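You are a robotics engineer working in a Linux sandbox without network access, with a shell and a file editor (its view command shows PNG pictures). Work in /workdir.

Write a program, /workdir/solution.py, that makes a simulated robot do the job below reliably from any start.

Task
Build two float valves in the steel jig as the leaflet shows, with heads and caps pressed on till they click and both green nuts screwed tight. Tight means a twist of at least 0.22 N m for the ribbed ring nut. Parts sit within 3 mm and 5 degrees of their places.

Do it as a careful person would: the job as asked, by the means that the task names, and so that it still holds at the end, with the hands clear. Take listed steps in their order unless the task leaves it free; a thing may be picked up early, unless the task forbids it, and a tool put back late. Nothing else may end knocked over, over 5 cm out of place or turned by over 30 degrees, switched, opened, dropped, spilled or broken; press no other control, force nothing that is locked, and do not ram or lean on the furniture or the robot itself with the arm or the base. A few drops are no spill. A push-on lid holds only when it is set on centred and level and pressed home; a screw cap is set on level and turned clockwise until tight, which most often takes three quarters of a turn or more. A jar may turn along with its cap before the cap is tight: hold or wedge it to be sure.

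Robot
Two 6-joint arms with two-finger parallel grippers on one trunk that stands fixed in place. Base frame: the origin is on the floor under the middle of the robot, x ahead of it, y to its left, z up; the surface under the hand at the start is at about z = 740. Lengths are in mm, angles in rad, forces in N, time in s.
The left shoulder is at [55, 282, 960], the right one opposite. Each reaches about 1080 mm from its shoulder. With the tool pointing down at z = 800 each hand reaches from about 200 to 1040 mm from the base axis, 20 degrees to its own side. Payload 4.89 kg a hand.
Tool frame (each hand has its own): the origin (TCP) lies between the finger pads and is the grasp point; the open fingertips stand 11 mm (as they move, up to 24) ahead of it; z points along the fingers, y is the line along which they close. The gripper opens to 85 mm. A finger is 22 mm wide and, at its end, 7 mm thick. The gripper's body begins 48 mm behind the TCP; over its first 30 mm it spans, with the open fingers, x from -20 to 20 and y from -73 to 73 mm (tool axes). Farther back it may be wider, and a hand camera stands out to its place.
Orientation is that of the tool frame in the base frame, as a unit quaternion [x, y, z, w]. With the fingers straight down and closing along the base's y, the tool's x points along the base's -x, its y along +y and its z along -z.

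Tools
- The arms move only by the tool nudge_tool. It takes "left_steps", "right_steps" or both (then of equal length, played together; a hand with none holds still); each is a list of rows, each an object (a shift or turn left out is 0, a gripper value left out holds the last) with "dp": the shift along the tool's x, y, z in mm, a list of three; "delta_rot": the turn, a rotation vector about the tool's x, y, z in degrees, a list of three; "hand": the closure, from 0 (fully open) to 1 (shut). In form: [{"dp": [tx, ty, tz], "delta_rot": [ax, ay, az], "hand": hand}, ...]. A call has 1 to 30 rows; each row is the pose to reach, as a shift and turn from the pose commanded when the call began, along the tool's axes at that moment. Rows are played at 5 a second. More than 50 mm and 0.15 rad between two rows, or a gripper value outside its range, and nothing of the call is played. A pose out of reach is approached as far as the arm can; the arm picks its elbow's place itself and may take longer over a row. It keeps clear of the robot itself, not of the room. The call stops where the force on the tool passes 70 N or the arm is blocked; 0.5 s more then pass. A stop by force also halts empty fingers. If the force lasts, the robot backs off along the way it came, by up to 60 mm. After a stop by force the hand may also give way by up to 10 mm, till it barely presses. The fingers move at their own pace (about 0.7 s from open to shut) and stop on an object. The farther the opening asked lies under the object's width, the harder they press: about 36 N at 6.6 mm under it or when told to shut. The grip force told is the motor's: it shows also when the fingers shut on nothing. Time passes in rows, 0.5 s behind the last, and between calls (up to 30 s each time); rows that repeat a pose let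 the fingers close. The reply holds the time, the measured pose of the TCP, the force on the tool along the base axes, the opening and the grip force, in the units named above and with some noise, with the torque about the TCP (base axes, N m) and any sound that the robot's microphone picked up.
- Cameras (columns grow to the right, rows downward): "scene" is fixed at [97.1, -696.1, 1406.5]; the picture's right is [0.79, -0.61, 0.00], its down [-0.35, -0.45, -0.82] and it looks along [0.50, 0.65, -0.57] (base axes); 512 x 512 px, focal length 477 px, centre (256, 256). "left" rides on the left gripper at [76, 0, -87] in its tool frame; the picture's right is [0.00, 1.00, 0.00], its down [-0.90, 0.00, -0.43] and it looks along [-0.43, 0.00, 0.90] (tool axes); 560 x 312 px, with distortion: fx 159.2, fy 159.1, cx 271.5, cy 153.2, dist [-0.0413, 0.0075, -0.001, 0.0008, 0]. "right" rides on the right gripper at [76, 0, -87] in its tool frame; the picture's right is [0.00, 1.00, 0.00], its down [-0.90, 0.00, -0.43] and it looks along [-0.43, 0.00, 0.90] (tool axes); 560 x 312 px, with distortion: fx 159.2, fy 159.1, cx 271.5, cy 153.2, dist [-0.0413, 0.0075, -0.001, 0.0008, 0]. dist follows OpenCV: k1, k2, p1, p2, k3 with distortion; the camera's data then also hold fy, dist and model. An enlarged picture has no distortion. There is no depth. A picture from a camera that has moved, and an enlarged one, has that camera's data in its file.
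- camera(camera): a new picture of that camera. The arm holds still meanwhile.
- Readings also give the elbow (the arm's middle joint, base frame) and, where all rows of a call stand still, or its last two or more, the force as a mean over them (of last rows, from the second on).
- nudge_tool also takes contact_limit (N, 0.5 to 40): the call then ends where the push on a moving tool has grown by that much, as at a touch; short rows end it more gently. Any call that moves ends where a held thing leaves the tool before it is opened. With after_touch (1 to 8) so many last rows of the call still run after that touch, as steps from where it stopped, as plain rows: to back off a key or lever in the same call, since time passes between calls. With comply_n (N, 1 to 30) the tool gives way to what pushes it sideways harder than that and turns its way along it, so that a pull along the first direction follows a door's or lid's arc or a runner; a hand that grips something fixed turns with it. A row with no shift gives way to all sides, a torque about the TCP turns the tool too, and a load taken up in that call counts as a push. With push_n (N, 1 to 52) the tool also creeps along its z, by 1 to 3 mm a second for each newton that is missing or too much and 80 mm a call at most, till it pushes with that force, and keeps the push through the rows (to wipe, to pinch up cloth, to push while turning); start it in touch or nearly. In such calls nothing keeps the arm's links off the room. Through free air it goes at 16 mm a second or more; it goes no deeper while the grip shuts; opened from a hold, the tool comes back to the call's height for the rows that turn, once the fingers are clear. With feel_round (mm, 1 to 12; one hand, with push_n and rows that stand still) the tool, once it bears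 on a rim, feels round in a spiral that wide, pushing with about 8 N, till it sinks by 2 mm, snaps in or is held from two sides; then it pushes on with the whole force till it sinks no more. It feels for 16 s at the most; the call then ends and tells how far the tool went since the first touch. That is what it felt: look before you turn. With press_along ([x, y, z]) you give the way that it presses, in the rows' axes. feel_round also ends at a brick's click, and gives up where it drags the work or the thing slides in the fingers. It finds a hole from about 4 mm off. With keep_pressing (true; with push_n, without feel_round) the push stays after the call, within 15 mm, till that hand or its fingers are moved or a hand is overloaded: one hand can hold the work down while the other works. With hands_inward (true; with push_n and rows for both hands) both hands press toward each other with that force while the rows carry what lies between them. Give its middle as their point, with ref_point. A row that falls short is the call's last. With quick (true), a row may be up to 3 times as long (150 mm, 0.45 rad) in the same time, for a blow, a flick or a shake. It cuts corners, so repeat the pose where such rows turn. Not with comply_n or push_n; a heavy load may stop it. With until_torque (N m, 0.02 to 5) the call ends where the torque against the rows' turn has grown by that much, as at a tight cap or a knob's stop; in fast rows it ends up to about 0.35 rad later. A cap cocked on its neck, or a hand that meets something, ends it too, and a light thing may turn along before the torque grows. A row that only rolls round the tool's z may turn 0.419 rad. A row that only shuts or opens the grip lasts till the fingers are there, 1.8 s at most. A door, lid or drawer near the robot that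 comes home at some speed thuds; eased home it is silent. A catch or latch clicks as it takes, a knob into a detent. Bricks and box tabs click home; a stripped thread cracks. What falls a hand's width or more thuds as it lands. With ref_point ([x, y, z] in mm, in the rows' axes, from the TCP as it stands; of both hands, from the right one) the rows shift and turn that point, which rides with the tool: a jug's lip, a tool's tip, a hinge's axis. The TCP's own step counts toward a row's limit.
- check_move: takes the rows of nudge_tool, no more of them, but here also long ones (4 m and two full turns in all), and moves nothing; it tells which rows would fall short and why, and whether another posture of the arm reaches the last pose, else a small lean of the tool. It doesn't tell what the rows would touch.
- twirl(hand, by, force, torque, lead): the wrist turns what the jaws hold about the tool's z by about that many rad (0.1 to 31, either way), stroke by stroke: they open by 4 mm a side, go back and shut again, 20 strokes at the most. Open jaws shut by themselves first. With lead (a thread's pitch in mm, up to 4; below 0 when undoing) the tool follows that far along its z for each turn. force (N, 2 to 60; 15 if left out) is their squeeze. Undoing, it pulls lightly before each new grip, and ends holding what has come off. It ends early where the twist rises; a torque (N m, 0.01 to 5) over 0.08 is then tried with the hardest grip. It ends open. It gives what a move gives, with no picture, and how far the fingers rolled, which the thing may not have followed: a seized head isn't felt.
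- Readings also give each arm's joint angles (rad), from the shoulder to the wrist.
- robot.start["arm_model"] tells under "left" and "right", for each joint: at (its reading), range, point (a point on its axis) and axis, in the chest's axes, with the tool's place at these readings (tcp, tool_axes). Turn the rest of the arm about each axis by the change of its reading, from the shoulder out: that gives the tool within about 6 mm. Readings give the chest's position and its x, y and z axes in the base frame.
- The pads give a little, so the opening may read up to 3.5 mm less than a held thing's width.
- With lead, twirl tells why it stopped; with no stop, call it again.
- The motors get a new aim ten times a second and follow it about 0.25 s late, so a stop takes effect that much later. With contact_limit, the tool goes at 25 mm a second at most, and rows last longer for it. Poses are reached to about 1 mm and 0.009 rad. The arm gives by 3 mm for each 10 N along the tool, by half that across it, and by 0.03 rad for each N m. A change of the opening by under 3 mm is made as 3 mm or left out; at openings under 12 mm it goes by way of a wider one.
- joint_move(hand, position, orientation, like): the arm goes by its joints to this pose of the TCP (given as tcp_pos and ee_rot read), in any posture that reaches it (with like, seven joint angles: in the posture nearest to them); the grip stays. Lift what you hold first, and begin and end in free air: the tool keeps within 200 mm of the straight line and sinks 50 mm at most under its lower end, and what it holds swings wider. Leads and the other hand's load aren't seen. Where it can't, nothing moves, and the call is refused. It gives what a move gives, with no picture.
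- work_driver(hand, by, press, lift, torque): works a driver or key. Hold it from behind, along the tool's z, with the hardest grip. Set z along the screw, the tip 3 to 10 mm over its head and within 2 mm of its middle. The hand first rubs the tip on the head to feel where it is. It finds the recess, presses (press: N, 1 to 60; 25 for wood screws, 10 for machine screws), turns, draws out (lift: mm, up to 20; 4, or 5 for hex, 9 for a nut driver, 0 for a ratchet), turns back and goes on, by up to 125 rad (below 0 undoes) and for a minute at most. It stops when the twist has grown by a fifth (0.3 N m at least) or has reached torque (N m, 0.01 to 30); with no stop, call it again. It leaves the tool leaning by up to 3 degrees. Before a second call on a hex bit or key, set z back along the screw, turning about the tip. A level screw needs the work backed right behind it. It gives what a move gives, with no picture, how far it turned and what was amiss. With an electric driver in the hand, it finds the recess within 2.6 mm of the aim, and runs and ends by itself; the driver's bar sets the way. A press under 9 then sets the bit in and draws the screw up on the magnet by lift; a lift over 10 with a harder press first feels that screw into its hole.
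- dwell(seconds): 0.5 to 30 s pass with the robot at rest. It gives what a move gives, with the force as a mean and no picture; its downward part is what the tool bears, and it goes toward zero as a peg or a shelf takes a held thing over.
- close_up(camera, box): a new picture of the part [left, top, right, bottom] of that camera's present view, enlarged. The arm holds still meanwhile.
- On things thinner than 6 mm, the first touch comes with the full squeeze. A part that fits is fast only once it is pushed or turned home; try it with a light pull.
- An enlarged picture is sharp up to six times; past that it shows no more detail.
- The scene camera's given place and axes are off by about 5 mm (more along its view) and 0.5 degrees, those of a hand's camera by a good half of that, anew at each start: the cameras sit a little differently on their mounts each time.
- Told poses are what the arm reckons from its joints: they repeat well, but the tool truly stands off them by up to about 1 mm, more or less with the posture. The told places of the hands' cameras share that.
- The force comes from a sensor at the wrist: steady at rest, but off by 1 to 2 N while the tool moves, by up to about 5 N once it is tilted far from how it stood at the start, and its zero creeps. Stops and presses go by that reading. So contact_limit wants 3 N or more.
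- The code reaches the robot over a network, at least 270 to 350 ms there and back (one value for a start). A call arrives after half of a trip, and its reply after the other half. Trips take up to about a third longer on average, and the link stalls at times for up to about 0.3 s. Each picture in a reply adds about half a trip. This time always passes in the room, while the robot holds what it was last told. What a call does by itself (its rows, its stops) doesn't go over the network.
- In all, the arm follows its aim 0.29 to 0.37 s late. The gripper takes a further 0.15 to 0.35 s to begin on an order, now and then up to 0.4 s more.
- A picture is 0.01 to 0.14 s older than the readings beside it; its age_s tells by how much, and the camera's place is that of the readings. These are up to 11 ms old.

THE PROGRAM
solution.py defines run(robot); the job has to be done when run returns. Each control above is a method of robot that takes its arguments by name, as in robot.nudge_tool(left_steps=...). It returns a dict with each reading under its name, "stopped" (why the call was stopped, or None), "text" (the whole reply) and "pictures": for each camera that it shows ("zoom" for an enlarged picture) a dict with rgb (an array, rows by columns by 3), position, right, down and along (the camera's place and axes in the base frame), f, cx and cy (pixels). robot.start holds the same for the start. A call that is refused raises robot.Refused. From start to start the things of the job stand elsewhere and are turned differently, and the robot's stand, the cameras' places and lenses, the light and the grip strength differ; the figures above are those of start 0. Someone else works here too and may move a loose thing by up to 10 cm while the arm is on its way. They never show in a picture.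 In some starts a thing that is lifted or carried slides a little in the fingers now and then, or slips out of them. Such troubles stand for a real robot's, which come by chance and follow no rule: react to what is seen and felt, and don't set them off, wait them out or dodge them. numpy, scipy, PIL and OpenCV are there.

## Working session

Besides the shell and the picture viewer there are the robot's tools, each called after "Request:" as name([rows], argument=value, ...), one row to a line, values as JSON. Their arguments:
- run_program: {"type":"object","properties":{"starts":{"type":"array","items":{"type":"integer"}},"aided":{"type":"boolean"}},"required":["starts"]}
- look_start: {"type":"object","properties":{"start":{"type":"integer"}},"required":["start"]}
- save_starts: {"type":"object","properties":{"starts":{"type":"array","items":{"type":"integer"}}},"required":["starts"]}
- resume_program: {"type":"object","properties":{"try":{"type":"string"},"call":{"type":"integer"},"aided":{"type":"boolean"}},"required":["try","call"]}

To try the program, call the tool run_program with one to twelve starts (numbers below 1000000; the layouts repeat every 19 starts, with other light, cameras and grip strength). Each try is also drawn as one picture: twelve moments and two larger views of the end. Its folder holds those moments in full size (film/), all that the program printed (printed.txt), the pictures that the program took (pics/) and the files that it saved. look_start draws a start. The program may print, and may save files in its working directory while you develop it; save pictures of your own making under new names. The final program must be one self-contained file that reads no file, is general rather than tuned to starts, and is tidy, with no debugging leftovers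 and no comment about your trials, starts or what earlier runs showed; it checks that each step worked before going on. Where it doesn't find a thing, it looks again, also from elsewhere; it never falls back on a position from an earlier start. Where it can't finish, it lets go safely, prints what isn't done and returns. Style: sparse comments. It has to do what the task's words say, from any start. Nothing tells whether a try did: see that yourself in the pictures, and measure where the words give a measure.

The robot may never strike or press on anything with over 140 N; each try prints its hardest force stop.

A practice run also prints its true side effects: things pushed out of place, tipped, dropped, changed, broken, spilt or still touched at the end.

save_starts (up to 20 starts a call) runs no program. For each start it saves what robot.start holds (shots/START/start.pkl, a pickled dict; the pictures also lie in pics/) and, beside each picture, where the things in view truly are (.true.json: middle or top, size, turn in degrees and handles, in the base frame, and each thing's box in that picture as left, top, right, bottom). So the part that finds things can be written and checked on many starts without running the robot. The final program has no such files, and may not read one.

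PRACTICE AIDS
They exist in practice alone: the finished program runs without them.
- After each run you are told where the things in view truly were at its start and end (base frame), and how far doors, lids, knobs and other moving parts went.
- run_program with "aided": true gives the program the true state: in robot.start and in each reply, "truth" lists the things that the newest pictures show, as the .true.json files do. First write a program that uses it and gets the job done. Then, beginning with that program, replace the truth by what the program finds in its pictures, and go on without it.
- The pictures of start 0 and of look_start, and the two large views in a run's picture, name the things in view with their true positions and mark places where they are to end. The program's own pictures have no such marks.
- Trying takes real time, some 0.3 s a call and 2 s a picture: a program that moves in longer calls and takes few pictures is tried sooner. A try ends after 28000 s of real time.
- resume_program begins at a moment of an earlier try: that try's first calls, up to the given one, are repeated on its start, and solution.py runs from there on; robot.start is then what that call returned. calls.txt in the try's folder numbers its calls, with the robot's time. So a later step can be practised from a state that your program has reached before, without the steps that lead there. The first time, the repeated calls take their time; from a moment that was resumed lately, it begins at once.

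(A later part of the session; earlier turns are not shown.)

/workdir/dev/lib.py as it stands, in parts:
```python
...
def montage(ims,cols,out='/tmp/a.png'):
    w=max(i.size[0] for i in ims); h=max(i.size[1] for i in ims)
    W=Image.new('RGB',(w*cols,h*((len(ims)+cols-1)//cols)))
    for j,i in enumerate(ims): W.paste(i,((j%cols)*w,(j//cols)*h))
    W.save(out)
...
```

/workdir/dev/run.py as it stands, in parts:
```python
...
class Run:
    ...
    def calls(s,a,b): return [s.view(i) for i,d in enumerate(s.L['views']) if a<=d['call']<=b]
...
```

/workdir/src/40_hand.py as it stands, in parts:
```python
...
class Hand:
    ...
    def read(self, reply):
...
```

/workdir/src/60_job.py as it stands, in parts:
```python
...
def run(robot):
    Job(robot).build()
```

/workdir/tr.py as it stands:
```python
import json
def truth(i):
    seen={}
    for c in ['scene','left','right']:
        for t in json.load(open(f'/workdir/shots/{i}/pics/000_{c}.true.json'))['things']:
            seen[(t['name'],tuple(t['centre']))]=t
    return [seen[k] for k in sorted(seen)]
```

```bash
cd /workdir && cat src/60_job.py
```

```text
# The height of each part's lower end in the finished valve, and the part that it goes onto.
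SEATS = {TUBE: (757, SOCKET), COLLAR: (806, TUBE), GUARD: (830, TUBE), FLOAT: (833.5, TUBE), FILTER: (895, TUBE),
         HEAD: (909, TUBE), DIAPHRAGM: (952, HEAD), INSERT: (956, HEAD), NUT: (952, INSERT), CAP: (971, INSERT)}
# How far over its seat a part may come to rest before it is turned or pressed home.
SHORT = {TUBE: 10, HEAD: 14, NUT: 9, CAP: 13}
TIGHT = 0.35
STEREO = [(-20, 45, 0), (-20, -45, 0), (0, 0, 0), (25, 35, -10), (25, -35, -10), (0, 0, -40)]


class Job(Bench):
    """Builds the valves, step by step."""

    def spout_error(self, head):
        return wrap(heading(head.pose.R[:, 0]) - heading(-self.jig.R[:, 1]))

    def choose_grip(self, hand, thing, room=None):
        def extra(grip, pose):
            cost = sum(40 for R in self.failed if norm(pose.R - R) < 0.8)
            if thing.shape is HEAD and grip.kind == "top":
                cost += 0.004 * wrap(yaw_of(grip.pose.R) - 90) ** 2
            return cost
        return (room or self.room(hand, thing)).best_grip(thing, extra)

    def locate(self, hand, thing):
        """Looks at a loose part from near by and returns the grip to take it with."""
        grip = self.choose_grip(hand, thing)[0]
        if grip is None:
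            raise Lost(f"there is no way to grip the {thing.shape.name}", thing.middle)
        above = (thing.pose @ grip.pose).back(approach(thing, grip) + 10)
        views, others = self.look_round(hand, thing, above, STEREO, 3, grip.opening), self.near(hand, thing)
        guess = slide(Thing(thing.shape, thing.pose), views, level_shifts(7), others)
        best = best_fit([guess, Thing(thing.shape, thing.pose)], views, others)
        note_fit("locate", best, views, others)
        if min(best.support, best.latest) < 0.42:
            raise Lost(f"the {thing.shape.name} has gone from its place", thing.middle)
        thing.pose = settled(best, views, others).pose
        return views

    def take(self, hand, thing, views):
        """Closes the fingers on a part that has just been looked at."""
        grip = self.choose_grip(hand, thing)[0]
        if grip is None:
            raise Lost(f"there is no way to grip the {thing.shape.name}", thing.middle)
        goal = thing.pose @ grip.pose
        note("grip", hand.side, thing.shape.name, grip.kind, grip.depth, grip.opening, goal.p, yaw_of(goal.R), angle(goal.axis, -Z))
        above = goal.back(approach(thing, grip))
        self.travel(hand, above, grip.opening)
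        hand.settle(above)
        try:
            if hand.feel(goal, 8, 10) and norm(hand.pose.p - goal.p) > 3.5:
                self.failed.append(goal.R)
                raise Lost(f"the fingers met something at the {thing.shape.name}", thing.middle)
            views, others = views + [hand.look(thing.middle, min(2 * thing.shape.size + 20, 110))], self.near(hand, thing)
            fit(thing, views, others, reach=1.5, freedom=(1, 1, 1, 1, 1, 2))
            note_fit("take", thing, views, others)
            if thing.latest < 0.3:
                raise Lost(f"the {thing.shape.name} has gone from between the fingers", thing.middle)
            hand.jaws(max(grip.width - 12, 0))
            if abs(hand.opening - grip.width + 0.7) > 3 or hand.squeeze < 5:
                self.failed.append(goal.R)
                raise Lost(f"the fingers didn't close on the {thing.shape.name}", thing.middle)
        except Lost:
            hand.jaws(grip.opening)
            hand.move(above, step=20)
            raise
        hand.held, hand.grip, hand.width = Thing(thing.shape, centred(hand.pose.inv() @ thing.pose)), grip, hand.opening

    def lift(self, hand):
        """Draws a part straight back till it is free."""
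        room = self.room(hand)
        goals = [hand.aim.back(by) for by in range(45, 200, 15)]
        hand.move(next((goal for goal in goals if room.gap(goal, hand.opening, hand.held) > 8), goals[0]), step=15)

    def fetch(self, shape):
        """Picks up the handiest loose part of a shape."""
        if not any(thing.shape is shape for thing in self.loose):
            self.survey(*SEARCHES[self.surveys % len(SEARCHES)])
            self.surveys += 1
        options = []
        for thing in self.loose:
            if thing.shape is shape:
                hand = self.hand_at(thing.middle)
                cost = self.choose_grip(hand, thing)[1]
                if cost == np.inf:
                    hand = self.other(hand)
                    cost = self.choose_grip(hand, thing)[1] + 50
                options.append((cost, hand, thing))
        if not options:
            raise Trouble(f"no {shape.name} was found")
        _, hand, thing = min(options, key=lambda option: option[0])
        self.park(self.other(hand))
        try:
            self.take(hand, thing, self.locate(hand, thing))
        finally:
            self.loose.remove(thing)
        self.lift(hand)
        return hand

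    def feel_hold(self, hand):
        """Finds how the part lies in the fingers now; it may have slid."""
        load = hand.load
        views = [hand.look(load.middle, 2 * load.shape.size + 25)]
        slide(load, views, np.outer(np.arange(-2, 14.1, 0.7), -Z))
        fit(load, views, reach=2.5, freedom=(0.6, 0.3, 4, 0.5, 2, 2), frame=hand.pose.R)
        note_fit("hold", load, views, [])
        note("in hand", hand.held.pose.p, (hand.pose.inv() @ load.pose).p, angle(load.pose.axis, hand.load.pose.axis))
        if load.support > 0.3:
            hand.held.pose = hand.pose.inv() @ load.pose

    def offer(self, giver):
        """The pose in which one hand shows its part so that the other can take it from above."""
        taker, room, held = self.other(giver), self.room(giver), giver.held
        turns = [turn(Z, -giver.sign * yaw) @ turn(Y, pitch - 90) @ DOWN @ turn(Z, roll)
                 for yaw in (25, 45, 5, 65) for pitch in (0, 15, 30, -15) for roll in (0, 180, 90, -90)]
        tilts = np.array([angle(R @ held.pose.axis, Z) for R in turns]).round(-1)
        best, least = None, np.inf
        for i in np.argsort(tilts, kind="stable"):
            for x, y, z in ((-125, 0, 130), (-125, 50, 160), (-150, 0, 190)):
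                pose = Pose(self.jig.p + [x, -giver.sign * y, z], turns[i])
                if least < 50 + 1.2 * tilts[i] or giver.chain.posture(pose.back(85)) is None:
                    continue
                q = giver.chain.posture(pose)
                if q is not None and min(room.gap(pose, giver.opening, held), room.arm_gap(q)) > 12:
                    shown = Room(taker, self.things() + [Thing(giver.body.shape, pose)], giver.chain.balls(q))
                    cost = self.choose_grip(taker, Thing(held.shape, pose @ held.pose), shown)[1]
                    best, least = (pose, cost) if cost < least else (best, least)
                    break
        if best is None:
            raise Trouble(f"the {held.shape.name} can't be handed over")
        return best

    def hand_over(self, giver):
        taker = self.other(giver)
        self.park(taker)
        self.travel(giver, self.offer(giver))
        self.feel_hold(giver)
        thing = giver.load
        try:
            self.take(taker, thing, self.locate(taker, thing))
        except Lost as trouble:
            self.park(taker)
            raise Trouble(str(trouble))
        giver.release(giver.grip.opening)
        giver.move(giver.aim.back(giver.grip.depth + thing.shape.radius + 35), step=15)
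        self.park(giver)
        return taker

    def upright(self, hand, point, yaw):
        """The tool's pose that stands the held part on a point."""
        R = swing(down(yaw) @ hand.held.pose.axis, Z) @ down(yaw)
        return Pose(point - R @ hand.held.pose.p, R)

    def yaw_over(self, hand, valve):
        """The turn of the tool for putting its part on a valve; None if that is out of reach."""
        wish = -self.spout_error(Thing(HEAD, Pose([0, 0, 0], DOWN) @ hand.held.pose)) if hand.held.shape is HEAD else 0
        room = self.room(hand)
        for yaw in sorted(np.r_[wish, -120:121:30], key=lambda yaw: abs(wrap(yaw - wish))):
            high, low = (self.upright(hand, valve.top + Z * z, yaw) for z in (25, 3))
            postures = [hand.chain.posture(pose) for pose in (high, low)]
            if all(q is not None and room.arm_gap(q) > 5 for q in postures) and room.gap(low, hand.grip.opening) > 3:
                return yaw
        return None

    def aim_at(self, hand, valve, yaw):
        """Measures the held part and its mate, and stops just over the valve."""
        mate = valve.parts[SEATS[hand.held.shape][1]]
        end = Thing(CAP, Pose(mate.top - Z * 12))
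        shifts = [(-45, 25, 0), (-45, -25, 0), (-10, 50, 0), (-10, -50, 0), (0, 0, 0)]
        views = self.look_round(hand, end if mate.shape is TUBE else mate, self.upright(hand, valve.top + Z * 25, yaw), shifts, 2)
        self.feel_hold(hand)
        seen, others = Thing(mate.shape, mate.pose), self.near(hand, mate)
        fit(seen, views, others, reach=2.5, freedom=(1.5, 1.5, 0.2, 0.3, 0.3, 2))
        note_fit("mate", seen, views, others)
        note("mate", mate.top, seen.top)
        if seen.support > 0.35:
            mate.pose = seen.pose
        hover = self.upright(hand, np.r_[mate.top[:2], valve.top[2] + 5], yaw)
        self.travel(hand, hover.shifted(Z * 15))
        hand.move(hover, step=15)
        hand.settle(hover)

    def set_on(self, hand, valve, yaw):
        """Lowers the held part onto a valve, as far as it goes lightly or the fingers can go."""
        shape, room = hand.held.shape, self.room(hand)
        for attempt in range(3):
            self.aim_at(hand, valve, yaw)
            hover, seat = hand.aim, SEATS[shape][0]
            drop = next(z for z in np.arange(-2, 99.0)
                        if room.gap(hover.shifted(Z * (seat + z - hand.load.pose.p[2])), hand.width + 4) > 1.2 or z > 90)
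            goal = hover.shifted(Z * (seat + drop - hand.load.pose.p[2]))
            enough = seat + max(SHORT.get(shape, 0), drop + 3, 2.5)
            hand.feel(goal, 10, 4)
            if hand.load.pose.p[2] > enough and attempt:
                hand.play([hand.aim] * 2, push_n=8, feel_round=4)
                hand.feel(Pose([*hand.aim.p[:2], goal.p[2]], hand.aim.R), 10, 4)
            note("set on", shape.name, valve.name, "bottom", hand.load.pose.p, "seat", seat, "drop", drop, hand.force)
            if hand.load.pose.p[2] <= enough:
                return
            hand.move(hover.shifted(Z * 15), step=15)
        raise Trouble(f"the {shape.name} doesn't go onto the {valve.name} valve")

    def find_flats(self, hand):
        """Turns the tube under a light push till its hexagon sinks into the socket."""
        seat = SEATS[TUBE][0]
        for _ in range(16):
            if hand.load.pose.p[2] < seat + 2.5:
                return
            free = hand.force[2]
            hand.play([hand.aim.shifted(-Z * 2.5)] * 3)
            for _ in range(16):
                note("flats", hand.load.pose.p[2], hand.force[2] - free)
                if hand.force[2] - free < 3:
                    break
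                hand.play([hand.aim.turned(turn(Z, 5), hand.load.top)] * 2)
            else:
                break
            hand.feel(hand.aim.shifted(-Z * 10), 8, 2)
        raise Trouble("the tube doesn't sink into its socket")

    def press(self, hand):
        for force in (25, 38):
            if "snap" not in hand.sounds:
                hand.feel(hand.aim.shifted(-Z * 28), force, 1)
        return "snap" in hand.sounds

    def screw(self, hand, valve):
        """Screws the nut tight while the other hand keeps the head from turning."""
        helper, head = self.other(hand), valve.parts[HEAD]
        hold = Pose([*head.top[:2], 926] - 7 * self.jig.R[:, 1], self.jig.R @ turn(Y, -80) @ DOWN).back(9.6)
        self.travel(helper, hold.back(70), 70)
        helper.settle(hold.back(70))
        try:
            if helper.feel(hold, 8, 10):
                raise Trouble("the second hand doesn't get round the head")
            helper.jaws(43)
            if abs(helper.opening - 55) > 4:
                raise Trouble("the second hand doesn't hold the head")
            hand.held, rolled, tight = None, 0, False
            while not tight and rolled < 35:
                by, tight = hand.twirl(12, TIGHT)
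                rolled += max(by, 1)
                note("twirl", by, tight, hand.pose.p)
        finally:
            helper.jaws(70)
            helper.move(hold.back(70), step=15)
            self.park(helper)
        if not tight:
            raise Trouble("the nut doesn't get tight")

    def let_go(self, hand, valve):
        hand.release(hand.width + 4 if hand.held else hand.opening)
        hand.move(Pose([*hand.aim.p[:2], max(valve.top[2] + 50, hand.aim.p[2] + 45)], hand.aim.R), step=15)

    def inspect(self, hand, valve, thing):
        """Looks whether a part sits in its place on a valve."""
        seat, mate = SEATS[thing.shape][0], valve.parts[SEATS[thing.shape][1]]
        thing.pose = Pose([*mate.top[:2], seat], turn(Z, heading(thing.pose.R[:, 0])))
        above = Pose([*mate.top[:2], max(valve.top[2], thing.top[2]) + 55], DOWN)
        views, others = self.look_round(hand, thing, above, STEREO, 2, 60), self.near(hand, thing)
        if thing.shape is HEAD:
            thing.pose = spout_turned(thing, views).pose
        fit(thing, views, others, reach=4, freedom=(3, 3, 4, 4, 4, 20))
        note_fit("inspect", thing, views, others)
        off = thing.middle - [*mate.top[:2], seat + thing.shape.height / 2]
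        note("inspect", thing.shape.name, valve.name, off, thing.tilt, thing.support)
        seated = thing.support > 0.35 and norm(off[:2]) < 3.5 and abs(off[2]) < 3 and thing.tilt < 6
        if seated:
            fit(thing, views, others, reach=1.5, freedom=(2, 2, 0.5, 0.5, 0.5, 5))
            thing.pose = Pose([*thing.top[:2], seat], turn(Z, heading(thing.pose.R[:, 0])))
        return seated

    def step(self, shape):
        hand = next((hand for hand in self.hands if hand.held), None) or self.fetch(shape)
        while hand.grip.kind != "top":
            hand = self.hand_over(hand)
        self.park(self.other(hand))
        for valve in self.valves[::hand.sign]:
            yaw = None if shape in valve.parts else self.yaw_over(hand, valve)
            if yaw is not None:
                break
        else:
            raise OutOfReach(f"the {hand.side} hand can't bring the {shape.name} to its valve")
        hand.sounds.clear()
        self.set_on(hand, valve, yaw)
        if shape is TUBE:
            self.find_flats(hand)
        if shape in (HEAD, CAP) and not self.press(hand):
            raise Trouble(f"the {shape.name} didn't click")
        thing = hand.load
        if shape is NUT:
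            self.screw(hand, valve)
        self.let_go(hand, valve)
        self.loose.append(thing)
        seated = self.inspect(hand, valve, thing)
        self.loose.remove(thing)
        if not seated:
            raise Lost(f"the {shape.name} doesn't sit right", valve.top)
        valve.parts[shape] = thing
        self.failed.clear()
        if shape in (HEAD, NUT):
            note("spout", self.spout_error(valve.parts[HEAD]))

    def build(self):
        self.failed, self.surveys = [], 0
        if not self.jig:
            self.learn_jig()
            self.survey()
        for shape in PARTS:
            troubles = 0
            while not all(shape in valve.parts for valve in self.valves):
                note_state(self)
                try:
                    self.step(shape)
                except Trouble as trouble:
                    troubles += 1
                    note("TROUBLE", trouble)
                    if troubles > 3:
                        raise
                    if isinstance(trouble, Lost):
                        self.search(trouble.place)
        for hand in self.hands:
            self.park(hand)


SEARCHES = [((-60, 80, 220), (110, 270, 430)), ((-200, 0, 150), (0, 190, 350, 520))]


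def centred(pose):
    """A part's pose in the tool after the pads have pushed its axis into the plane between them."""
    R = swing(pose.axis, unit(pose.axis * [1, 0, 1])) @ pose.R
    return Pose(pose.p * [1, 0, 1], R)


def settled(thing, views, others):
    """The thing stood exactly upright on a level, if the views agree."""
    for level in (MAT, TABLE, PLATE_TOP, MAT + 6):
        if thing.tilt < 12 and abs(thing.pose.p[2] - level) < 2.5:
            other = Thing(thing.shape, Pose([*thing.middle[:2], level], turn(Z, heading(thing.pose.R[:, 0]))))
            fit(other, views, others, reach=2.5, freedom=(3, 3, 0.5, 0.01, 0.01, 10))
            note("settled", thing.tilt, thing.pose.p[2], thing.support, other.support)
            if other.support > thing.support - 0.03:
                return other
    return thing


def run(robot):
    Job(robot).build()
```

```bash
cd /workdir && cat dev/devlog.py dev/run.py dev/build.py dev/dry.py dev/lib.py; ls runs/024_start13 runs/024_start13/film | head -40
```

```text
import pickle, sys, time, traceback, os
np.set_printoptions(precision=1, suppress=True, linewidth=250, legacy='1.25')
_LOG = open('log.txt', 'w', buffering=1)
_FITS, _VIEWS, _N = [], [], dict(calls=0, clock=0)
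_SHAPES = {s.name: s for s in (*PARTS, SOCKET)} | {'plate': PLATE, 'leaflet': LEAFLET, 'sockets': SOCKETS} | {f'holder{i}': s for i, s in enumerate(HOLDERS)}
def _pack(t):
    name = next((k for k, s in _SHAPES.items() if s is t.shape), None)
    return (name or 'gripper%d' % round(2 * t.shape.centres[0][1] - 7), t.pose.p, t.pose.R)
def _unpack(t):
    return Thing(_SHAPES[t[0]], Pose(t[1], t[2]))
def note(*words):
    print(f"[{_N['calls']} {_N['clock']:.0f}s]", *(round(float(w), 2) if isinstance(w, (float, np.floating)) else w for w in words), file=_LOG)
def note_view(view, picture):
    view.index = len(_VIEWS)
    _VIEWS.append(dict(call=_N['calls'], side=view.hand.side, opening=view.opening, shift=view.hand.shift, view=view,
                       pic={k: v for k, v in picture.items() if k != 'rgb'}))
def note_fit(tag, thing, views, others):
    note('  fit', len(_FITS), tag, thing.shape.name, thing.middle, 'tilt', thing.tilt, 'support', thing.support, 'latest', thing.latest)
    _FITS.append(dict(tag=tag, thing=_pack(thing), views=[v.index for v in views], others=[_pack(o) for o in others], support=thing.support))
def note_reply(hand, reply):
    _N['clock'] = reply['clock']
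    if reply.get('stopped') or reply.get('heard'):
        note('    reply', hand.side, hand.pose.p, 'F', hand.force, 'open', hand.opening, (reply['stopped'] or '')[:110], reply.get('heard') or '')
def note_state(job):
    hands = [dict(mount=(h.mount.p, h.mount.R), balance=h.balance, bias=h.bias, shift=h.shift, aim=(h.aim.p, h.aim.R), width=h.width,
                  held=h.held and _pack(h.held), grip=h.grip and tuple(h.grip._replace(pose=(h.grip.pose.p, h.grip.pose.R)))) for h in job.hands]
    state = dict(hands=hands, jig=(job.jig.p, job.jig.R), fixed=[_pack(t) for t in job.fixed], loose=[_pack(t) for t in job.loose],
                 valves=[(v.name, [_pack(t) for t in v.parts.values()]) for v in job.valves], start=_N['start'])
    note('STATE')
    _N.setdefault('states', {})[_N['calls']] = state
class _Counted:
    def __init__(self, robot):
        self._robot, self.Refused, self.start = robot, robot.Refused, robot.start
    def __getattr__(self, name):
        def call(**kw):
            reply = getattr(self._robot, name)(**kw)
            _N['calls'] += 1
            return reply
        return call
def _restore(job, state):
    for h, s in zip(job.hands, state['hands']):
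        h.mount, h.balance, h.bias, h.shift, h.width = Pose(*s['mount']), s['balance'], s['bias'], s['shift'], s['width']
        h.read(h.robot.start)
        h.aim = Pose(*s['aim'])
        h.held = s['held'] and _unpack(s['held'])
        h.grip = s['grip'] and Grip(*s['grip'])._replace(pose=Pose(*s['grip'][3]))
    job.jig, job.fixed, job.loose = Pose(*state['jig']), [_unpack(t) for t in state['fixed']], [_unpack(t) for t in state['loose']]
    job.leaflet = job.fixed[0]
    for name, parts in state['valves']:
        parts = [_unpack(t) for t in parts]
        job.valves.append(Valve(name, parts[0]))
        job.valves[-1].parts = {t.shape: t for t in parts}
_run = run
def run(robot):
    robot = _Counted(robot)
    keys = ('arm_model', 'chest position', 'chest axes', 'pictures')
    if RESUME:
        state = pickle.load(open(f'/workdir/runs/{RESUME[0]}/log.pkl', 'rb'))['states'][RESUME[1]]
        robot.start = dict(robot.start, **state['start'])
        _N['calls'] = RESUME[1]
        init = Job.__init__
        def restored(self, robot):
            init(self, robot)
            _restore(self, state)
        Job.__init__ = restored
    _N['start'] = {k: robot.start[k] for k in keys}
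    _N['start']['pictures'] = {s: {k: v for k, v in p.items() if k != 'rgb'} for s, p in robot.start['pictures'].items()}
    t0 = time.process_time()
    try:
        _run(robot)
    except Exception as e:
        note(traceback.format_exc())
        print('ERR', repr(e))
    finally:
        note('END cpu', time.process_time() - t0)
        for v in _VIEWS:
            view = v.pop('view')
            v.update(mount=(view.hand.mount.p, view.hand.mount.R), balance=view.hand.balance)
        pickle.dump(dict(fits=_FITS, views=_VIEWS, states=_N.get('states')), open('log.pkl', 'wb'))
exec(open('/workdir/dev/lib.py').read())
ALLSH={s.name:s for s in (*PARTS,SOCKET)}|{'plate':PLATE,'leaflet':LEAFLET,'sockets':SOCKETS}|{f'holder{i}':s for i,s in enumerate(HOLDERS)}
def unpack(t): return Thing(gripper(int(t[0][7:])) if t[0].startswith('gripper') else ALLSH[t[0]],Pose(t[1],t[2]))
class Run:
    def __init__(s,name):
        s.dir=glob.glob(f'/workdir/runs/{name}*')[0]; s.name=s.dir.split('/')[-1]; s.L=pickle.load(open(s.dir+'/log.pkl','rb')); s.fits=s.L['fits']
        s.pics=sorted(glob.glob(s.dir+'/pics/*_zoom.png'),key=lambda f:int(f.split('/')[-1].split('_')[0]))[-len(s.L['views']):]
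    def view(s,i):
        d=s.L['views'][i]; h=FakeHand(d['side']); h.mount=Pose(*d['mount']); h.balance=d['balance']; h.shift=d['shift']; h.opening=d['opening']
        v=View(dict(d['pic'],rgb=np.array(Image.open(s.pics[i]).convert('RGB'))),h); v.call=d['call']; return v
    def calls(s,a,b): return [s.view(i) for i,d in enumerate(s.L['views']) if a<=d['call']<=b]
    def fit(s,i):
        f=s.fits[i]; return unpack(f['thing']),[s.view(j) for j in f['views']],[unpack(o) for o in f['others']]
    def ids(s,tag=None,name=None): return [i for i,f in enumerate(s.fits) if tag in(None,f['tag']) and name in(None,f['thing'][0])]
    def tiles(s,i,plain=False,zoom=1):
        t,V,O=s.fit(i); return [overlay(v,[] if plain else [t],O,zoom=zoom,text=f"{s.name} {i} {s.fits[i]['tag']} c{v.call}") for v in V]
    def show(s,ids,cols=4,**k): montage([x for i in ids for x in s.tiles(i,**k)],cols)
    def state(s,call=None):
        S=s.L['states']; return S[max(k for k in S if call is None or k<=call)]
"""python dev/build.py [final | RUN CALL]"""
import glob, re, sys
src = ''.join(open(f).read() for f in sorted(glob.glob('/workdir/src/*.py')))
if sys.argv[1:] == ['final']:
    src = ''.join(l for l in src.splitlines(True) if not re.match(r'\s*note(_\w+)?\(', l))
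else:
    src += '\nRESUME = %r\n' % ((sys.argv[1], int(sys.argv[2])) if sys.argv[1:] else None,) + open('/workdir/dev/devlog.py').read()
compile(src, 'solution.py', 'exec')
open('/workdir/solution.py', 'w').write(src)
"""kinematic dry run of the planner on detected layouts"""
import sys; args=sys.argv[1:]
exec(open('/workdir/dev/lib.py').read())
VERB='-v' in args; args=[a for a in args if a!='-v']
def note(*w):
    if VERB or w[0] in('TROUBLE',): print('   ',*w)
    if w[0]=='grip' and (w[3]!='top' or w[5]<HOLDS[SH[w[2]]]['top'][0][0]+10 or w[4]<HOLDS[SH[w[2]]]['top'][0][2] or w[8]>25): print('   ',*[round(float(x)) if isinstance(x,float) else x for x in w])
def note(*w,_n=note):
    _n(*w)
    if w[0]=='way' and len(w[2])>1 and time.time()-T0[0]>3: print('    slow way',w[1:],round(time.time()-T0[0]))
    T0[0]=time.time()
T0=[time.time()]
def ok(thing,*a,**k): thing.support=thing.latest=1; thing.expected=100; return thing
fit=slide=settled=spout_turned=ok
def best_fit(things,*a,**k): return ok(things[0])
Hand.look=Hand.snap=lambda s,*a: None
class Dry:
    width=0
    def __init__(s,i):
        s.start=pickle.load(open(f'/workdir/shots/{i}/start.pkl','rb')); s.r=dict(s.start); s.rows=0; s.calls=0
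        s.ch={k:Chain(s.start,k) for k in('left','right')}
    def nudge_tool(s,left_steps=None,right_steps=None,contact_limit=None,**o):
        k='left' if left_steps else 'right'; rows=left_steps or right_steps; r=s.r; assert len(rows)<=30
        P=Pose(r[k+'_tcp_pos'],Rotation.from_quat(r[k+'_ee_rot']).as_matrix()); q=np.array(r[k+'_joint angles'])[Chain.JOINTS]
        r['heard']=None; r['stopped']=None; last=P; s.calls+=1; s.rows+=len(rows)+5
        if contact_limit and contact_limit>20: rows=rows[:1]; r['heard']='snap'
        for row in rows:
            T=P@Pose(row['dp'],spin(np.radians(row['delta_rot'])))
            assert norm(T.p-last.p)<50 and norm(rotvec(last.R.T@T.R))<0.419
            q=s.ch[k].solve(T,q); assert q is not None,T.p
            assert (q>s.ch[k].range[:,0]).all() and (q<s.ch[k].range[:,1]).all(),q
            last=T
            if 'hand' in row:
                w=85*(1-row['hand']); closing=sys._getframe(2).f_code.co_name=='jaws' and w<r[k+'_opening']
                r[k+'_opening']=(w+12 if w else 11) if closing else w; r[k+'_gripper_force']=35 if closing else 0
        r[k+'_tcp_pos']=last.p; r[k+'_ee_rot']=Rotation.from_matrix(last.R).as_quat(); a=np.zeros(7); a[Chain.JOINTS]=q; r[k+'_joint angles']=a
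        return r
    def twirl(s,**k): return dict(s.r,**{'fingers rolled':18,'stopped':'torque asked'})
for i in map(int,args):
    DRY=Dry(i); job=Job(DRY); F=pickle.load(open(f'/workdir/dev/fixed_{i}.pkl','rb'))
    job.jig=Pose(F['jig']); job.leaflet=Thing(LEAFLET,Pose(*F['leaf']))
    job.fixed=[job.leaflet,Thing(PLATE,job.jig@Pose([-60,0,-50]))]+[Thing(HOLDERS[k],Pose(p)) for k,p in F['holders']]
    job.valves=[Valve(h.side,Thing(SOCKET,job.jig@p)) for h,(_,p) in zip(job.hands,SOCKETS.members)]
    job.loose=[Thing(SH[n],Pose(p,R)) for n,p,R in pickle.load(open(f'/workdir/dev/found_{i}.pkl','rb'))]
    for t in job.loose:
        if t.tilt<7 or t.shape is DIAPHRAGM: t.pose=Pose([*t.middle[:2],752 if t.pose.p[2]>750 else MAT if t.pose.p[2]>743 else TABLE],turn(Z,heading(t.pose.R[:,0])))
    job.search=lambda p: None
    def nosurvey(*a): raise Trouble('survey')
    t0=time.time(); print('layout',i,job.jig.p)
    n=sum(len(job.sweep(h,[job.jig.p[:2]+[x,h.sign*y] for k,x in enumerate((-60,80,220)) for y in (110,270,430)[::(-1)**k]])) for h in job.hands)
    job.survey=nosurvey
    try: job.build()
    except Trouble as e: print('   FAILED',e)
    print('    views',n,'cpu %.0f'%(time.time()-t0),'calls',DRY.calls,'sim %.0f s'%(DRY.rows/5),'spouts',[round(job.spout_error(v.parts[HEAD])) for v in job.valves if HEAD in v.parts],flush=True)
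import sys,glob,pickle,time
sys.path.insert(0,'/workdir')
from tr import truth
def note(*a): pass
def note_view(v,p): v.picture=p
note_fit=note_reply=note_state=note
exec(''.join(open(f).read()+'\n' for f in sorted(glob.glob('/workdir/src/*.py'))),globals())
np.set_printoptions(precision=2, suppress=True, linewidth=200)
def survey_log(i):
    return pickle.load(open(glob.glob(f'/workdir/runs/01[123]_start{i}/log.pkl')[0],'rb'))
from PIL import Image, ImageDraw
class FakeHand:
    def __init__(s,side): s.side=side; s.mount=MOUNT; s.balance=np.ones(3); s.opening=85; s.shift=np.zeros(3); s.sign=1 if side=='left' else -1
def views_of(L,hands):
    out=[]
    for l in L:
        h=hands[l['side']]; h.opening=l.get('opening',85); v=View(l['pic'],h); v.tag=l['tag']; v.log=l; out.append(v)
    return out
def survey_views(i):
    hands={s:FakeHand(s) for s in ('left','right')}
    V=views_of(survey_log(i),hands)
    for v in V:
        if v.tag=='mid': v.hand.balance=v.white_balance()
    return hands,V
def run_views(name,start):
    hands,_=survey_views(start)
    return hands,views_of(pickle.load(open(f'/workdir/runs/{name}/log.pkl','rb')),hands)
def montage(ims,cols,out='/tmp/a.png'):
    w=max(i.size[0] for i in ims); h=max(i.size[1] for i in ims)
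    W=Image.new('RGB',(w*cols,h*((len(ims)+cols-1)//cols)))
    for j,i in enumerate(ims): W.paste(i,((j%cols)*w,(j//cols)*h))
    W.save(out)
SH=dict(tube=TUBE,collar=COLLAR,guard=GUARD,float=FLOAT,filter=FILTER,head=HEAD,diaph=DIAPHRAGM,diaphragm=DIAPHRAGM,insert=INSERT,nut=NUT,cap=CAP)
def overlay(v,things,others=(),zoom=2,crop=None,text='',gain=1.0):
    im=Image.fromarray(np.clip(v.rgb*gain,0,255).astype(np.uint8)).resize((int(v.size[0]*zoom),int(v.size[1]*zoom)),Image.BICUBIC); d=ImageDraw.Draw(im)
    for t in things:
        e=Edges(t,v,[o for o in others if o is not t])
        for (x,y),o in zip((v.project(t.pose@e.points)+0.5)*zoom-0.5,e.outline):
            d.rectangle([round(x),round(y),round(x)+(zoom>1.2),round(y)+(zoom>1.2)],fill=(255,0,255) if o else (0,255,255))
    if crop:
        c=(v.project(things[0].middle)*zoom).astype(int); c=np.clip(c,crop//2,np.maximum(np.array(im.size)-crop//2,crop//2)); im=im.crop((c[0]-crop//2,c[1]-crop//2,c[0]+crop//2,c[1]+crop//2))
    ImageDraw.Draw(im).text((3,2),text,fill=(255,255,0))
    return im
def calib(hand,W,guess):
    P=np.array([slide(Thing(SOCKET,Pose(guess)),[v],level_shifts(14)).pose.p for v in W])
    A=np.vstack([np.c_[np.eye(2),-v.tool.R[:2,:2]] for v in W])
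    x=np.linalg.lstsq(A,P[:,:2].ravel(),rcond=None)[0]
    hand.mount=hand.mount.shifted([*x[2:],0])
    t=Thing(SOCKET,Pose([*x[:2],guess[2]]))
    fit(t,W,reach=4,freedom=(10,10,10,.01,.01,5),remount=hand)
    fit(t,W,reach=1.5,freedom=(10,10,10,.01,.01,5),remount=hand)
    return t
def dims(sets,sig=0.7,mount=False,reach=1.2):
    """sets: list of (thing, views, others). prints dr,dz for each ring/limb"""
    keys={}; rows=[]
    for k,(t,views,others) in enumerate(sets):
        sec=t.shape.section
        for v in views:
            e=Edges(t,v,others)
            if len(e)<8: continue
            e.match(reach); S,m=e.equations()
            for i,p in enumerate(e.points):
                r=np.hypot(*p[:2]); d=norm(sec-[r,p[2]],axis=1); j=d.argmin()
                rad=t.pose.R@unit([p[0],p[1],0])
                if d[j]<0.01: key=('ring',j); comp=[(key+('r',),S[i,:3]@rad),(key+('z',),S[i,:3]@t.pose.axis)]
                elif abs(e.tangents[i,2])>0.99 and r<=t.shape.radius+.01: comp=[(('limb',round(r,1),'r'),S[i,:3]@rad)]
                else:
                    g='spout' if t.shape is HEAD else 'line'
                    comp=[((g,0,'r'),S[i,:3]@rad),((g,0,'z'),S[i,:3]@t.pose.axis)]
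                    if g=='spout': comp.append(((g,0,'bore'),S[i,:3]@(t.pose.R@e.across[i])))
                for c,_ in comp: keys.setdefault(c,len(keys))
                rows.append((k,S[i],m[i],comp))
    n=6*len(sets)+6+len(keys); A=np.zeros((len(rows),n)); b=np.zeros(len(rows))
    for i,(k,S,m,comp) in enumerate(rows):
        A[i,6*k:6*k+6]=S[:6]; A[i,6*len(sets):6*len(sets)+6]=S[6:]*mount; b[i]=m
        for c,x in comp: A[i,6*len(sets)+6+keys[c]]=x
    pr=np.r_[np.tile([1/3]*3+[20]*3,len(sets)),[1/2]*3,[200]*3,[1/sig]*len(keys)]
    C=np.linalg.inv(A.T@A+np.diag(pr**2)); x=C@A.T@b; o=6*len(sets)+6
    out={}
    for c,j in sorted(keys.items()):
        name=f"ring {sec[c[1]]}" if c[0]=='ring' else f"{c[0]} {c[1]}"
        out.setdefault(name,[]).append(f"d{c[2]}={x[o+j]:+.2f}({np.sqrt(C[o+j,o+j]):.2f})")
    print(sets[0][0].shape.name,'; '.join(k+' '+' '.join(v) for k,v in out.items()))
def mounted(name,start):
    hands,V=run_views(name,start)
    for s,m in pickle.load(open('/workdir/dev/mounts.pkl','rb'))[start].items(): hands[s].mount=Pose(*m)
    return hands,V
def calibrated_survey(i):
    """old survey pictures of layout i, with mounts from the known jig place"""
    import os
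    hands,V=survey_views(i)
    f=f'/workdir/dev/cache_{i}.pkl'
    if not os.path.exists(f):
        js=[find_jig(v) for v in V if v.tag=='mid']; p=np.mean([j.p for j in js],0)
        p[:2]=np.round((p[:2]-10)/50)*50+10
        out={}
        for (s,h) in hands.items():
            W=[v for v in V if v.hand is h and v.shows(p+[0,h.sign*60,0],20)]
            t=slide(Thing(SOCKETS,Pose(p)),W[:1],level_shifts(9)); d=p-t.pose.p
            h.mount=h.mount.shifted(DOWN@d); t=Thing(SOCKETS,Pose(p))
            for r in (6,2.5): fit(t,W,reach=r,freedom=(.01,.01,.01,.01,.01,.01),remount=h)
            out[s]=(h.mount.p,h.mount.R)
        pickle.dump((p,out),open(f,'wb'))
    p,out=pickle.load(open(f,'rb'))
    for s,m in out.items(): hands[s].mount=Pose(*m)
    return Pose(p),V
KIND={'riser tube':'tube','height collar':'collar','float guard':'guard','ring float':'float','inlet filter':'filter','spout head':'head','rubber diaphragm':'diaphragm','pilot insert':'insert','ribbed ring nut':'nut'}
runs/024_start13:
calls.txt
film
film.png
log.pkl
log.txt
pics
printed.txt
solution.py

runs/024_start13/film:
00_0s.png
01_46s.png
02_90s.png
03_198s.png
04_307s.png
05_472s.png
06_680s.png
07_843s.png
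08_1041s.png
09_1450s.png
10_1787s.png
11_2103s.png
```

```bash
cd /workdir && grep -v " way \|reply\|STATE\|settled\|rated\|in hand\|flats" runs/024_start13/log.txt | cut -c1-170 | grep -n "head\|cap\|spout\|TROUBLE\|nut" | head -90
```

```text
1:[80 105s] found [('filter', array([791., 225., 769.]), 0, 0.74), ('cap', array([645., 205., 756.]), 1, 0.73), ('nut', array([ 702., -204.,  755.]), 1, 0.68), ('nut', arra
48:[268 428s] TROUBLE the guard has gone from its place
69:[346 553s] TROUBLE the float has gone from its place
98:[457 724s]   fit 52 locate head [730.7 163.9 771.3] tilt 0.66 support 0.74 latest 0.73
99:[457 724s] grip left head top 13 53 [730.6 163.9 806.8] 0.15 0.0
100:[464 736s]   fit 53 take head [730.6 163.9 771.4] tilt 0.58 support 0.73 latest 0.7
101:[471 745s]   fit 54 hold head [755.8  -4.4 989.6] tilt 0.27 support 0.7 latest 0.7
104:[475 754s] set on head left bottom [711.1  20.7 914.1] seat 909 drop -2.0 [-1.3 -0.2  0.8]
105:[482 766s]   fit 56 inspect head [710.7  21.1 934.4] tilt 1.09 support 0.69 latest 0.71
106:[482 766s] inspect head left [ 0.1 -0.1 -0.6] 1.09 0.69
107:[482 766s] spout -0.02
108:[489 777s]   fit 57 locate head [ 716.5 -376.3  771. ] tilt 0.35 support 0.71 latest 0.77
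109:[489 777s] grip right head top 13 53 [ 716.3 -376.3  806.6] 2.14 0.0
110:[496 788s]   fit 58 take head [ 716.4 -376.2  771.1] tilt 0.04 support 0.73 latest 0.77
111:[503 798s]   fit 59 hold head [ 753.9 -124.5  989.9] tilt 0.63 support 0.68 latest 0.68
114:[510 812s] set on head right bottom [ 710.9 -100.   913.9] seat 909 drop -2.0 [-0.1  0.3  0.9]
115:[517 824s]   fit 61 inspect head [ 711.  -100.1  933.8] tilt 1.45 support 0.57 latest 0.49
116:[517 824s] inspect head right [ 0.6 -0.3 -1.2] 1.45 0.57
117:[517 824s] spout 89.69
122:[537 854s]   fit 65 mate head [ 710.4 -100.3  934.9] tilt 0.09 support 0.56 latest 0.5
131:[571 905s]   fit 70 mate head [710.6  21.1 934.9] tilt 0.09 support 0.63 latest 0.67
140:[599 948s]   fit 75 mate head [ 710.2 -100.4  934.7] tilt 0.13 support 0.58 latest 0.54
149:[633 999s]   fit 80 mate head [710.4  21.2 934.7] tilt 0.2 support 0.61 latest 0.61
154:[652 1028s]   fit 82 locate nut [705.5 335.9 754.1] tilt 0.3 support 0.72 latest 0.73
155:[652 1028s] grip left nut top 13 62.4 [705.6 335.9 770. ] 0.64 0.0
156:[659 1039s]   fit 83 take nut [705.6 335.9 754.1] tilt 0.05 support 0.77 latest 0.76
157:[661 1043s] TROUBLE the nut slipped from the left hand
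158:[671 1056s] found [('nut', array([709., 341., 755.]), 1, 0.74)]
159:[677 1065s]   fit 84 locate nut [709.2 341.2 753.9] tilt 0.39 support 0.75 latest 0.71
160:[677 1065s] grip left nut top 13 62.4 [709.2 341.2 769.8] -1.96 0.0
161:[680 1070s]   fit 85 take nut [709.2 341.2 754.2] tilt 0.21 support 0.74 latest 0.71
162:[687 1080s]   fit 86 hold nut [ 755.6   -3.2 1015.4] tilt 0.58 support 0.64 latest 0.64
165:[694 1093s] set on nut left bottom [710.4  21.5 957.1] seat 952 drop -2.0 [-0.4  0.6  1.6]
168:[712 1218s]   fit 88 inspect nut [710.2  19.7 959.6] tilt 1.8 support 0.59 latest 0.47
169:[712 1218s] inspect nut left [ 0.1 -1.4 -0.4] 1.8 0.59
170:[712 1218s] spout 0.01
171:[719 1229s]   fit 89 locate nut [ 702.5 -205.   753.3] tilt 0.58 support 0.68 latest 0.71
172:[719 1229s] grip right nut top 13 62.4 [ 702.3 -205.1  769.5] 28.44 0.0
173:[726 1240s]   fit 90 take nut [ 702.5 -205.2  753.6] tilt 0.52 support 0.67 latest 0.64
174:[733 1250s]   fit 91 hold nut [ 755.1 -127.5 1015.6] tilt 0.67 support 0.66 latest 0.66
177:[739 1262s] set on nut right bottom [711.2 -99.9 957.3] seat 952 drop -2.0 [ 0.  -0.3  0.6]
180:[757 1392s]   fit 93 inspect nut [ 710.2 -100.   959.5] tilt 1.98 support 0.54 latest 0.55
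181:[757 1392s] inspect nut right [ 0.   1.  -0.5] 1.98 0.54
182:[757 1392s] spout 89.99
183:[764 1403s]   fit 94 locate cap [645.6 204.9 754.8] tilt 1.75 support 0.61 latest 0.6
184:[764 1403s] grip left cap top 12 41.8 [645.7 204.8 773.9] 2.86 0.0
185:[771 1414s]   fit 95 take cap [645.5 204.9 754.8] tilt 0.36 support 0.64 latest 0.61
186:[778 1424s]   fit 96 hold cap [ 756.    -3.9 1015.6] tilt 0.58 support 0.63 latest 0.63
189:[783 1433s] set on cap left bottom [710.4  20.3 972.7] seat 971 drop -2.0 [-1.2  0.7  9.2]
190:[790 1446s]   fit 98 inspect cap [711.4  20.8 979.5] tilt 0.84 support 0.56 latest 0.55
191:[790 1446s] inspect cap left [1.4 0.7 0.5] 0.84 0.56
192:[797 1457s]   fit 99 locate cap [ 643.9 -351.7  751.5] tilt 179.64 support 0.62 latest 0.64
193:[797 1457s] grip right cap bottom 12 41.8 [ 643.8 -351.8  770.9] 32.1 0.36
194:[804 1468s]   fit 100 take cap [ 643.9 -351.8  751.8] tilt 179.61 support 0.62 latest 0.6
195:[808 1479s]   fit 101 hold cap [603.7  18.2 961.1] tilt 90.18 support 0.61 latest 0.61
196:[814 1486s]   fit 102 locate cap [602.7  17.2 961.9] tilt 84.94 support 0.62 latest 0.48
197:[814 1486s] grip left cap side 9 41.8 [603.7  17.9 976.2] -154.88 5.15
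198:[822 1503s]   fit 103 take cap [602.6  17.  962.5] tilt 85.92 support 0.54 latest 0.46
199:[828 1519s]   fit 104 hold cap [597.4 -44.6 929.3] tilt 4.72 support 0.65 latest 0.65
200:[834 1528s]   fit 105 locate cap [598.3 -44.7 927.7] tilt 176.37 support 0.68 latest 0.73
201:[834 1528s] grip right cap bottom 12 41.8 [599.2 -45.5 947. ] 62.77 3.63
202:[841 1539s]   fit 106 take cap [598.3 -44.8 928. ] tilt 176.08 support 0.64 latest 0.54
203:[847 1555s]   fit 107 hold cap [602.6  19.1 958.6] tilt 89.97 support 0.51 latest 0.51
204:[853 1563s]   fit 108 locate cap [600.   17.8 960.4] tilt 86.77 support 0.64 latest 0.48
205:[853 1563s] grip left cap side 9 41.8 [600.8  18.1 974.8] -152.76 3.24
206:[858 1575s]   fit 109 take cap [600.4  17.9 959.5] tilt 87.61 support 0.56 latest 0.5
207:[864 1591s]   fit 110 hold cap [599.4 -44.6 929.3] tilt 4.44 support 0.61 latest 0.61
208:[870 1600s]   fit 111 locate cap [600.3 -44.9 927.7] tilt 176.67 support 0.67 latest 0.69
209:[870 1600s] grip right cap bottom 12 41.8 [601.  -45.8 947. ] 68.09 3.33
210:[877 1611s]   fit 112 take cap [600.3 -45.  927.9] tilt 176.4 support 0.66 latest 0.58
211:[883 1627s]   fit 113 hold cap [601.6  19.  962.2] tilt 89.74 support 0.47 latest 0.47
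212:[889 1635s]   fit 114 locate cap [597.   16.2 959.8] tilt 84.83 support 0.61 latest 0.36
213:[890 1638s] TROUBLE the cap has gone from its place
214:[892 1641s]   fit 115 hold cap [599.2  17.9 961.3] tilt 89.68 support 0.54 latest 0.54
215:[898 1648s]   fit 116 locate cap [597.   16.4 960.1] tilt 86.3 support 0.56 latest 0.43
216:[898 1648s] grip left cap side 9 41.8 [598.   16.5 974.4] -154.34 3.93
217:[902 1659s]   fit 117 take cap [596.9  16.3 960.7] tilt 87.09 support 0.52 latest 0.54
218:[908 1675s]   fit 118 hold cap [596.8 -43.9 930.8] tilt 4.98 support 0.42 latest 0.42
219:[914 1684s]   fit 119 locate cap [595.9 -43.3 927.2] tilt 174.61 support 0.67 latest 0.7
220:[914 1684s] grip right cap bottom 12 41.8 [597.3 -44.3 946.5] 68.08 5.39
221:[921 1695s]   fit 120 take cap [595.9 -43.3 927.3] tilt 174.7 support 0.66 latest 0.63
222:[927 1711s]   fit 121 hold cap [603.7  19.5 959.2] tilt 90.05 support 0.53 latest 0.53
223:[933 1719s]   fit 122 locate cap [601.4  17.8 960.8] tilt 87.23 support 0.53 latest 0.46
224:[933 1719s] grip left cap side 9 41.8 [601.8  18.7 975.2] -155.84 3.83
225:[941 1736s]   fit 123 take cap [601.5  17.7 960.6] tilt 88.01 support 0.51 latest 0.45
226:[947 1752s]   fit 124 hold cap [599.2 -44.  929.3] tilt 2.51 support 0.63 latest 0.63
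227:[953 1760s]   fit 125 locate cap [601.3 -45.4 928.8] tilt 177.9 support 0.61 latest 0.68
228:[953 1760s] grip right cap bottom 12 41.8 [601.4 -46.1 948.2] 65.43 2.1
229:[960 1771s]   fit 126 take cap [601.4 -45.5 929.1] tilt 177.46 support 0.59 latest 0.55
230:[966 1788s]   fit 127 hold cap [603.   19.9 960.2] tilt 89.96 support 0.64 latest 0.64
```

```bash
cd /workdir && cat runs/024_start17/log.txt | cut -c1-220; cat > /tmp/t.py <<'E'
exec(open('/workdir/dev/run.py').read())
R=Run('024_start17')
V=R.calls(43,200)
print(len(V),[v.call for v in V],[v.tool.p.round() for v in V])
montage([Image.fromarray(v.rgb).resize((420,234)) for v in V[-18:]],4)
E
python /tmp/t.py
```

```text
[21 24s] calibrated right 12 (array([658.8,  10.3, 801.1]), 0.6320408972369181) [ 4.4 -1.2 -1.6]
[42 53s] calibrated left 12 (array([658.3,  10.5, 801.5]), 0.6401770199071756) [ 1.1  0.9 -1.7]
[42 53s] way right [array([ 589., -320., 1050.])]
[43 56s] way left [array([ 599.,  120., 1010.])]
[45 60s] way left [array([ 599.,  280., 1010.])]
[47 63s] way left [array([ 599.,  440., 1010.])]
[49 65s] way left [array([ 739.,  440., 1010.])]
[51 68s] way left [array([ 739.,  280., 1010.])]
[53 70s] way left [array([ 739.,  120., 1010.])]
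[55 73s] way left [array([ 796.,  120., 1010.])]
[57 75s] way left [array([ 879.,  280., 1010.])]
[59 78s] way left [array([ 879.,  440., 1010.])]
[61 81s] way left [array([ 589.,  340., 1050.])]
[62 84s] way right [array([ 599., -100., 1010.])]
[64 86s] way right [array([ 599., -260., 1010.])]
[66 89s] way right [array([ 599., -420., 1010.])]
[68 92s] way right [array([ 739., -420., 1010.])]
[70 94s] way right [array([ 739., -260., 1010.])]
[72 97s] way right [array([ 739., -100., 1010.])]
[74 99s] way right [array([ 796., -100., 1010.])]
[76 102s] way right [array([ 879., -260., 1010.])]
[78 104s] way right [array([ 879., -420., 1010.])]
[80 107s] Traceback (most recent call last):
  File "solution.py", line 1815, in run
    _run(robot)
    ~~~~^^^^^^^
  File "solution.py", line 1741, in run
    Job(robot).build()
    ~~~~~~~~~~~~~~~~^^
  File "solution.py", line 1701, in build
    self.survey()
    ~~~~~~~~~~~^^
  File "solution.py", line 1364, in survey
    raise Trouble("the leaflet was not found")
<run_path>.Trouble: the leaflet was not found

[80 107s] END cpu 2.78
18 [45, 47, 49, 51, 53, 55, 57, 59, 61, 64, 66, 68, 70, 72, 74, 76, 78, 80] [array([ 599.,  120., 1010.]), array([ 599.,  281., 1010.]), array([ 599.,  440., 1010.]), array([ 739.,  440., 1010.]), array([ 738.,  280., 1010.]), array([ 739.,  120., 1010.]), array([ 796.,  120., 1011.]), array([ 878.,  280., 1010.]), array([ 879.,  441., 1010.]), array([ 598., -100., 1010.]), array([ 598., -259., 1010.]), array([ 599., -420., 1010.]), array([ 739., -420., 1010.]), array([ 739., -260., 1010.]), array([ 739., -100., 1009.]), array([ 796., -100., 1010.]), array([ 878., -259., 1010.]), array([ 879., -420., 1010.])]
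```

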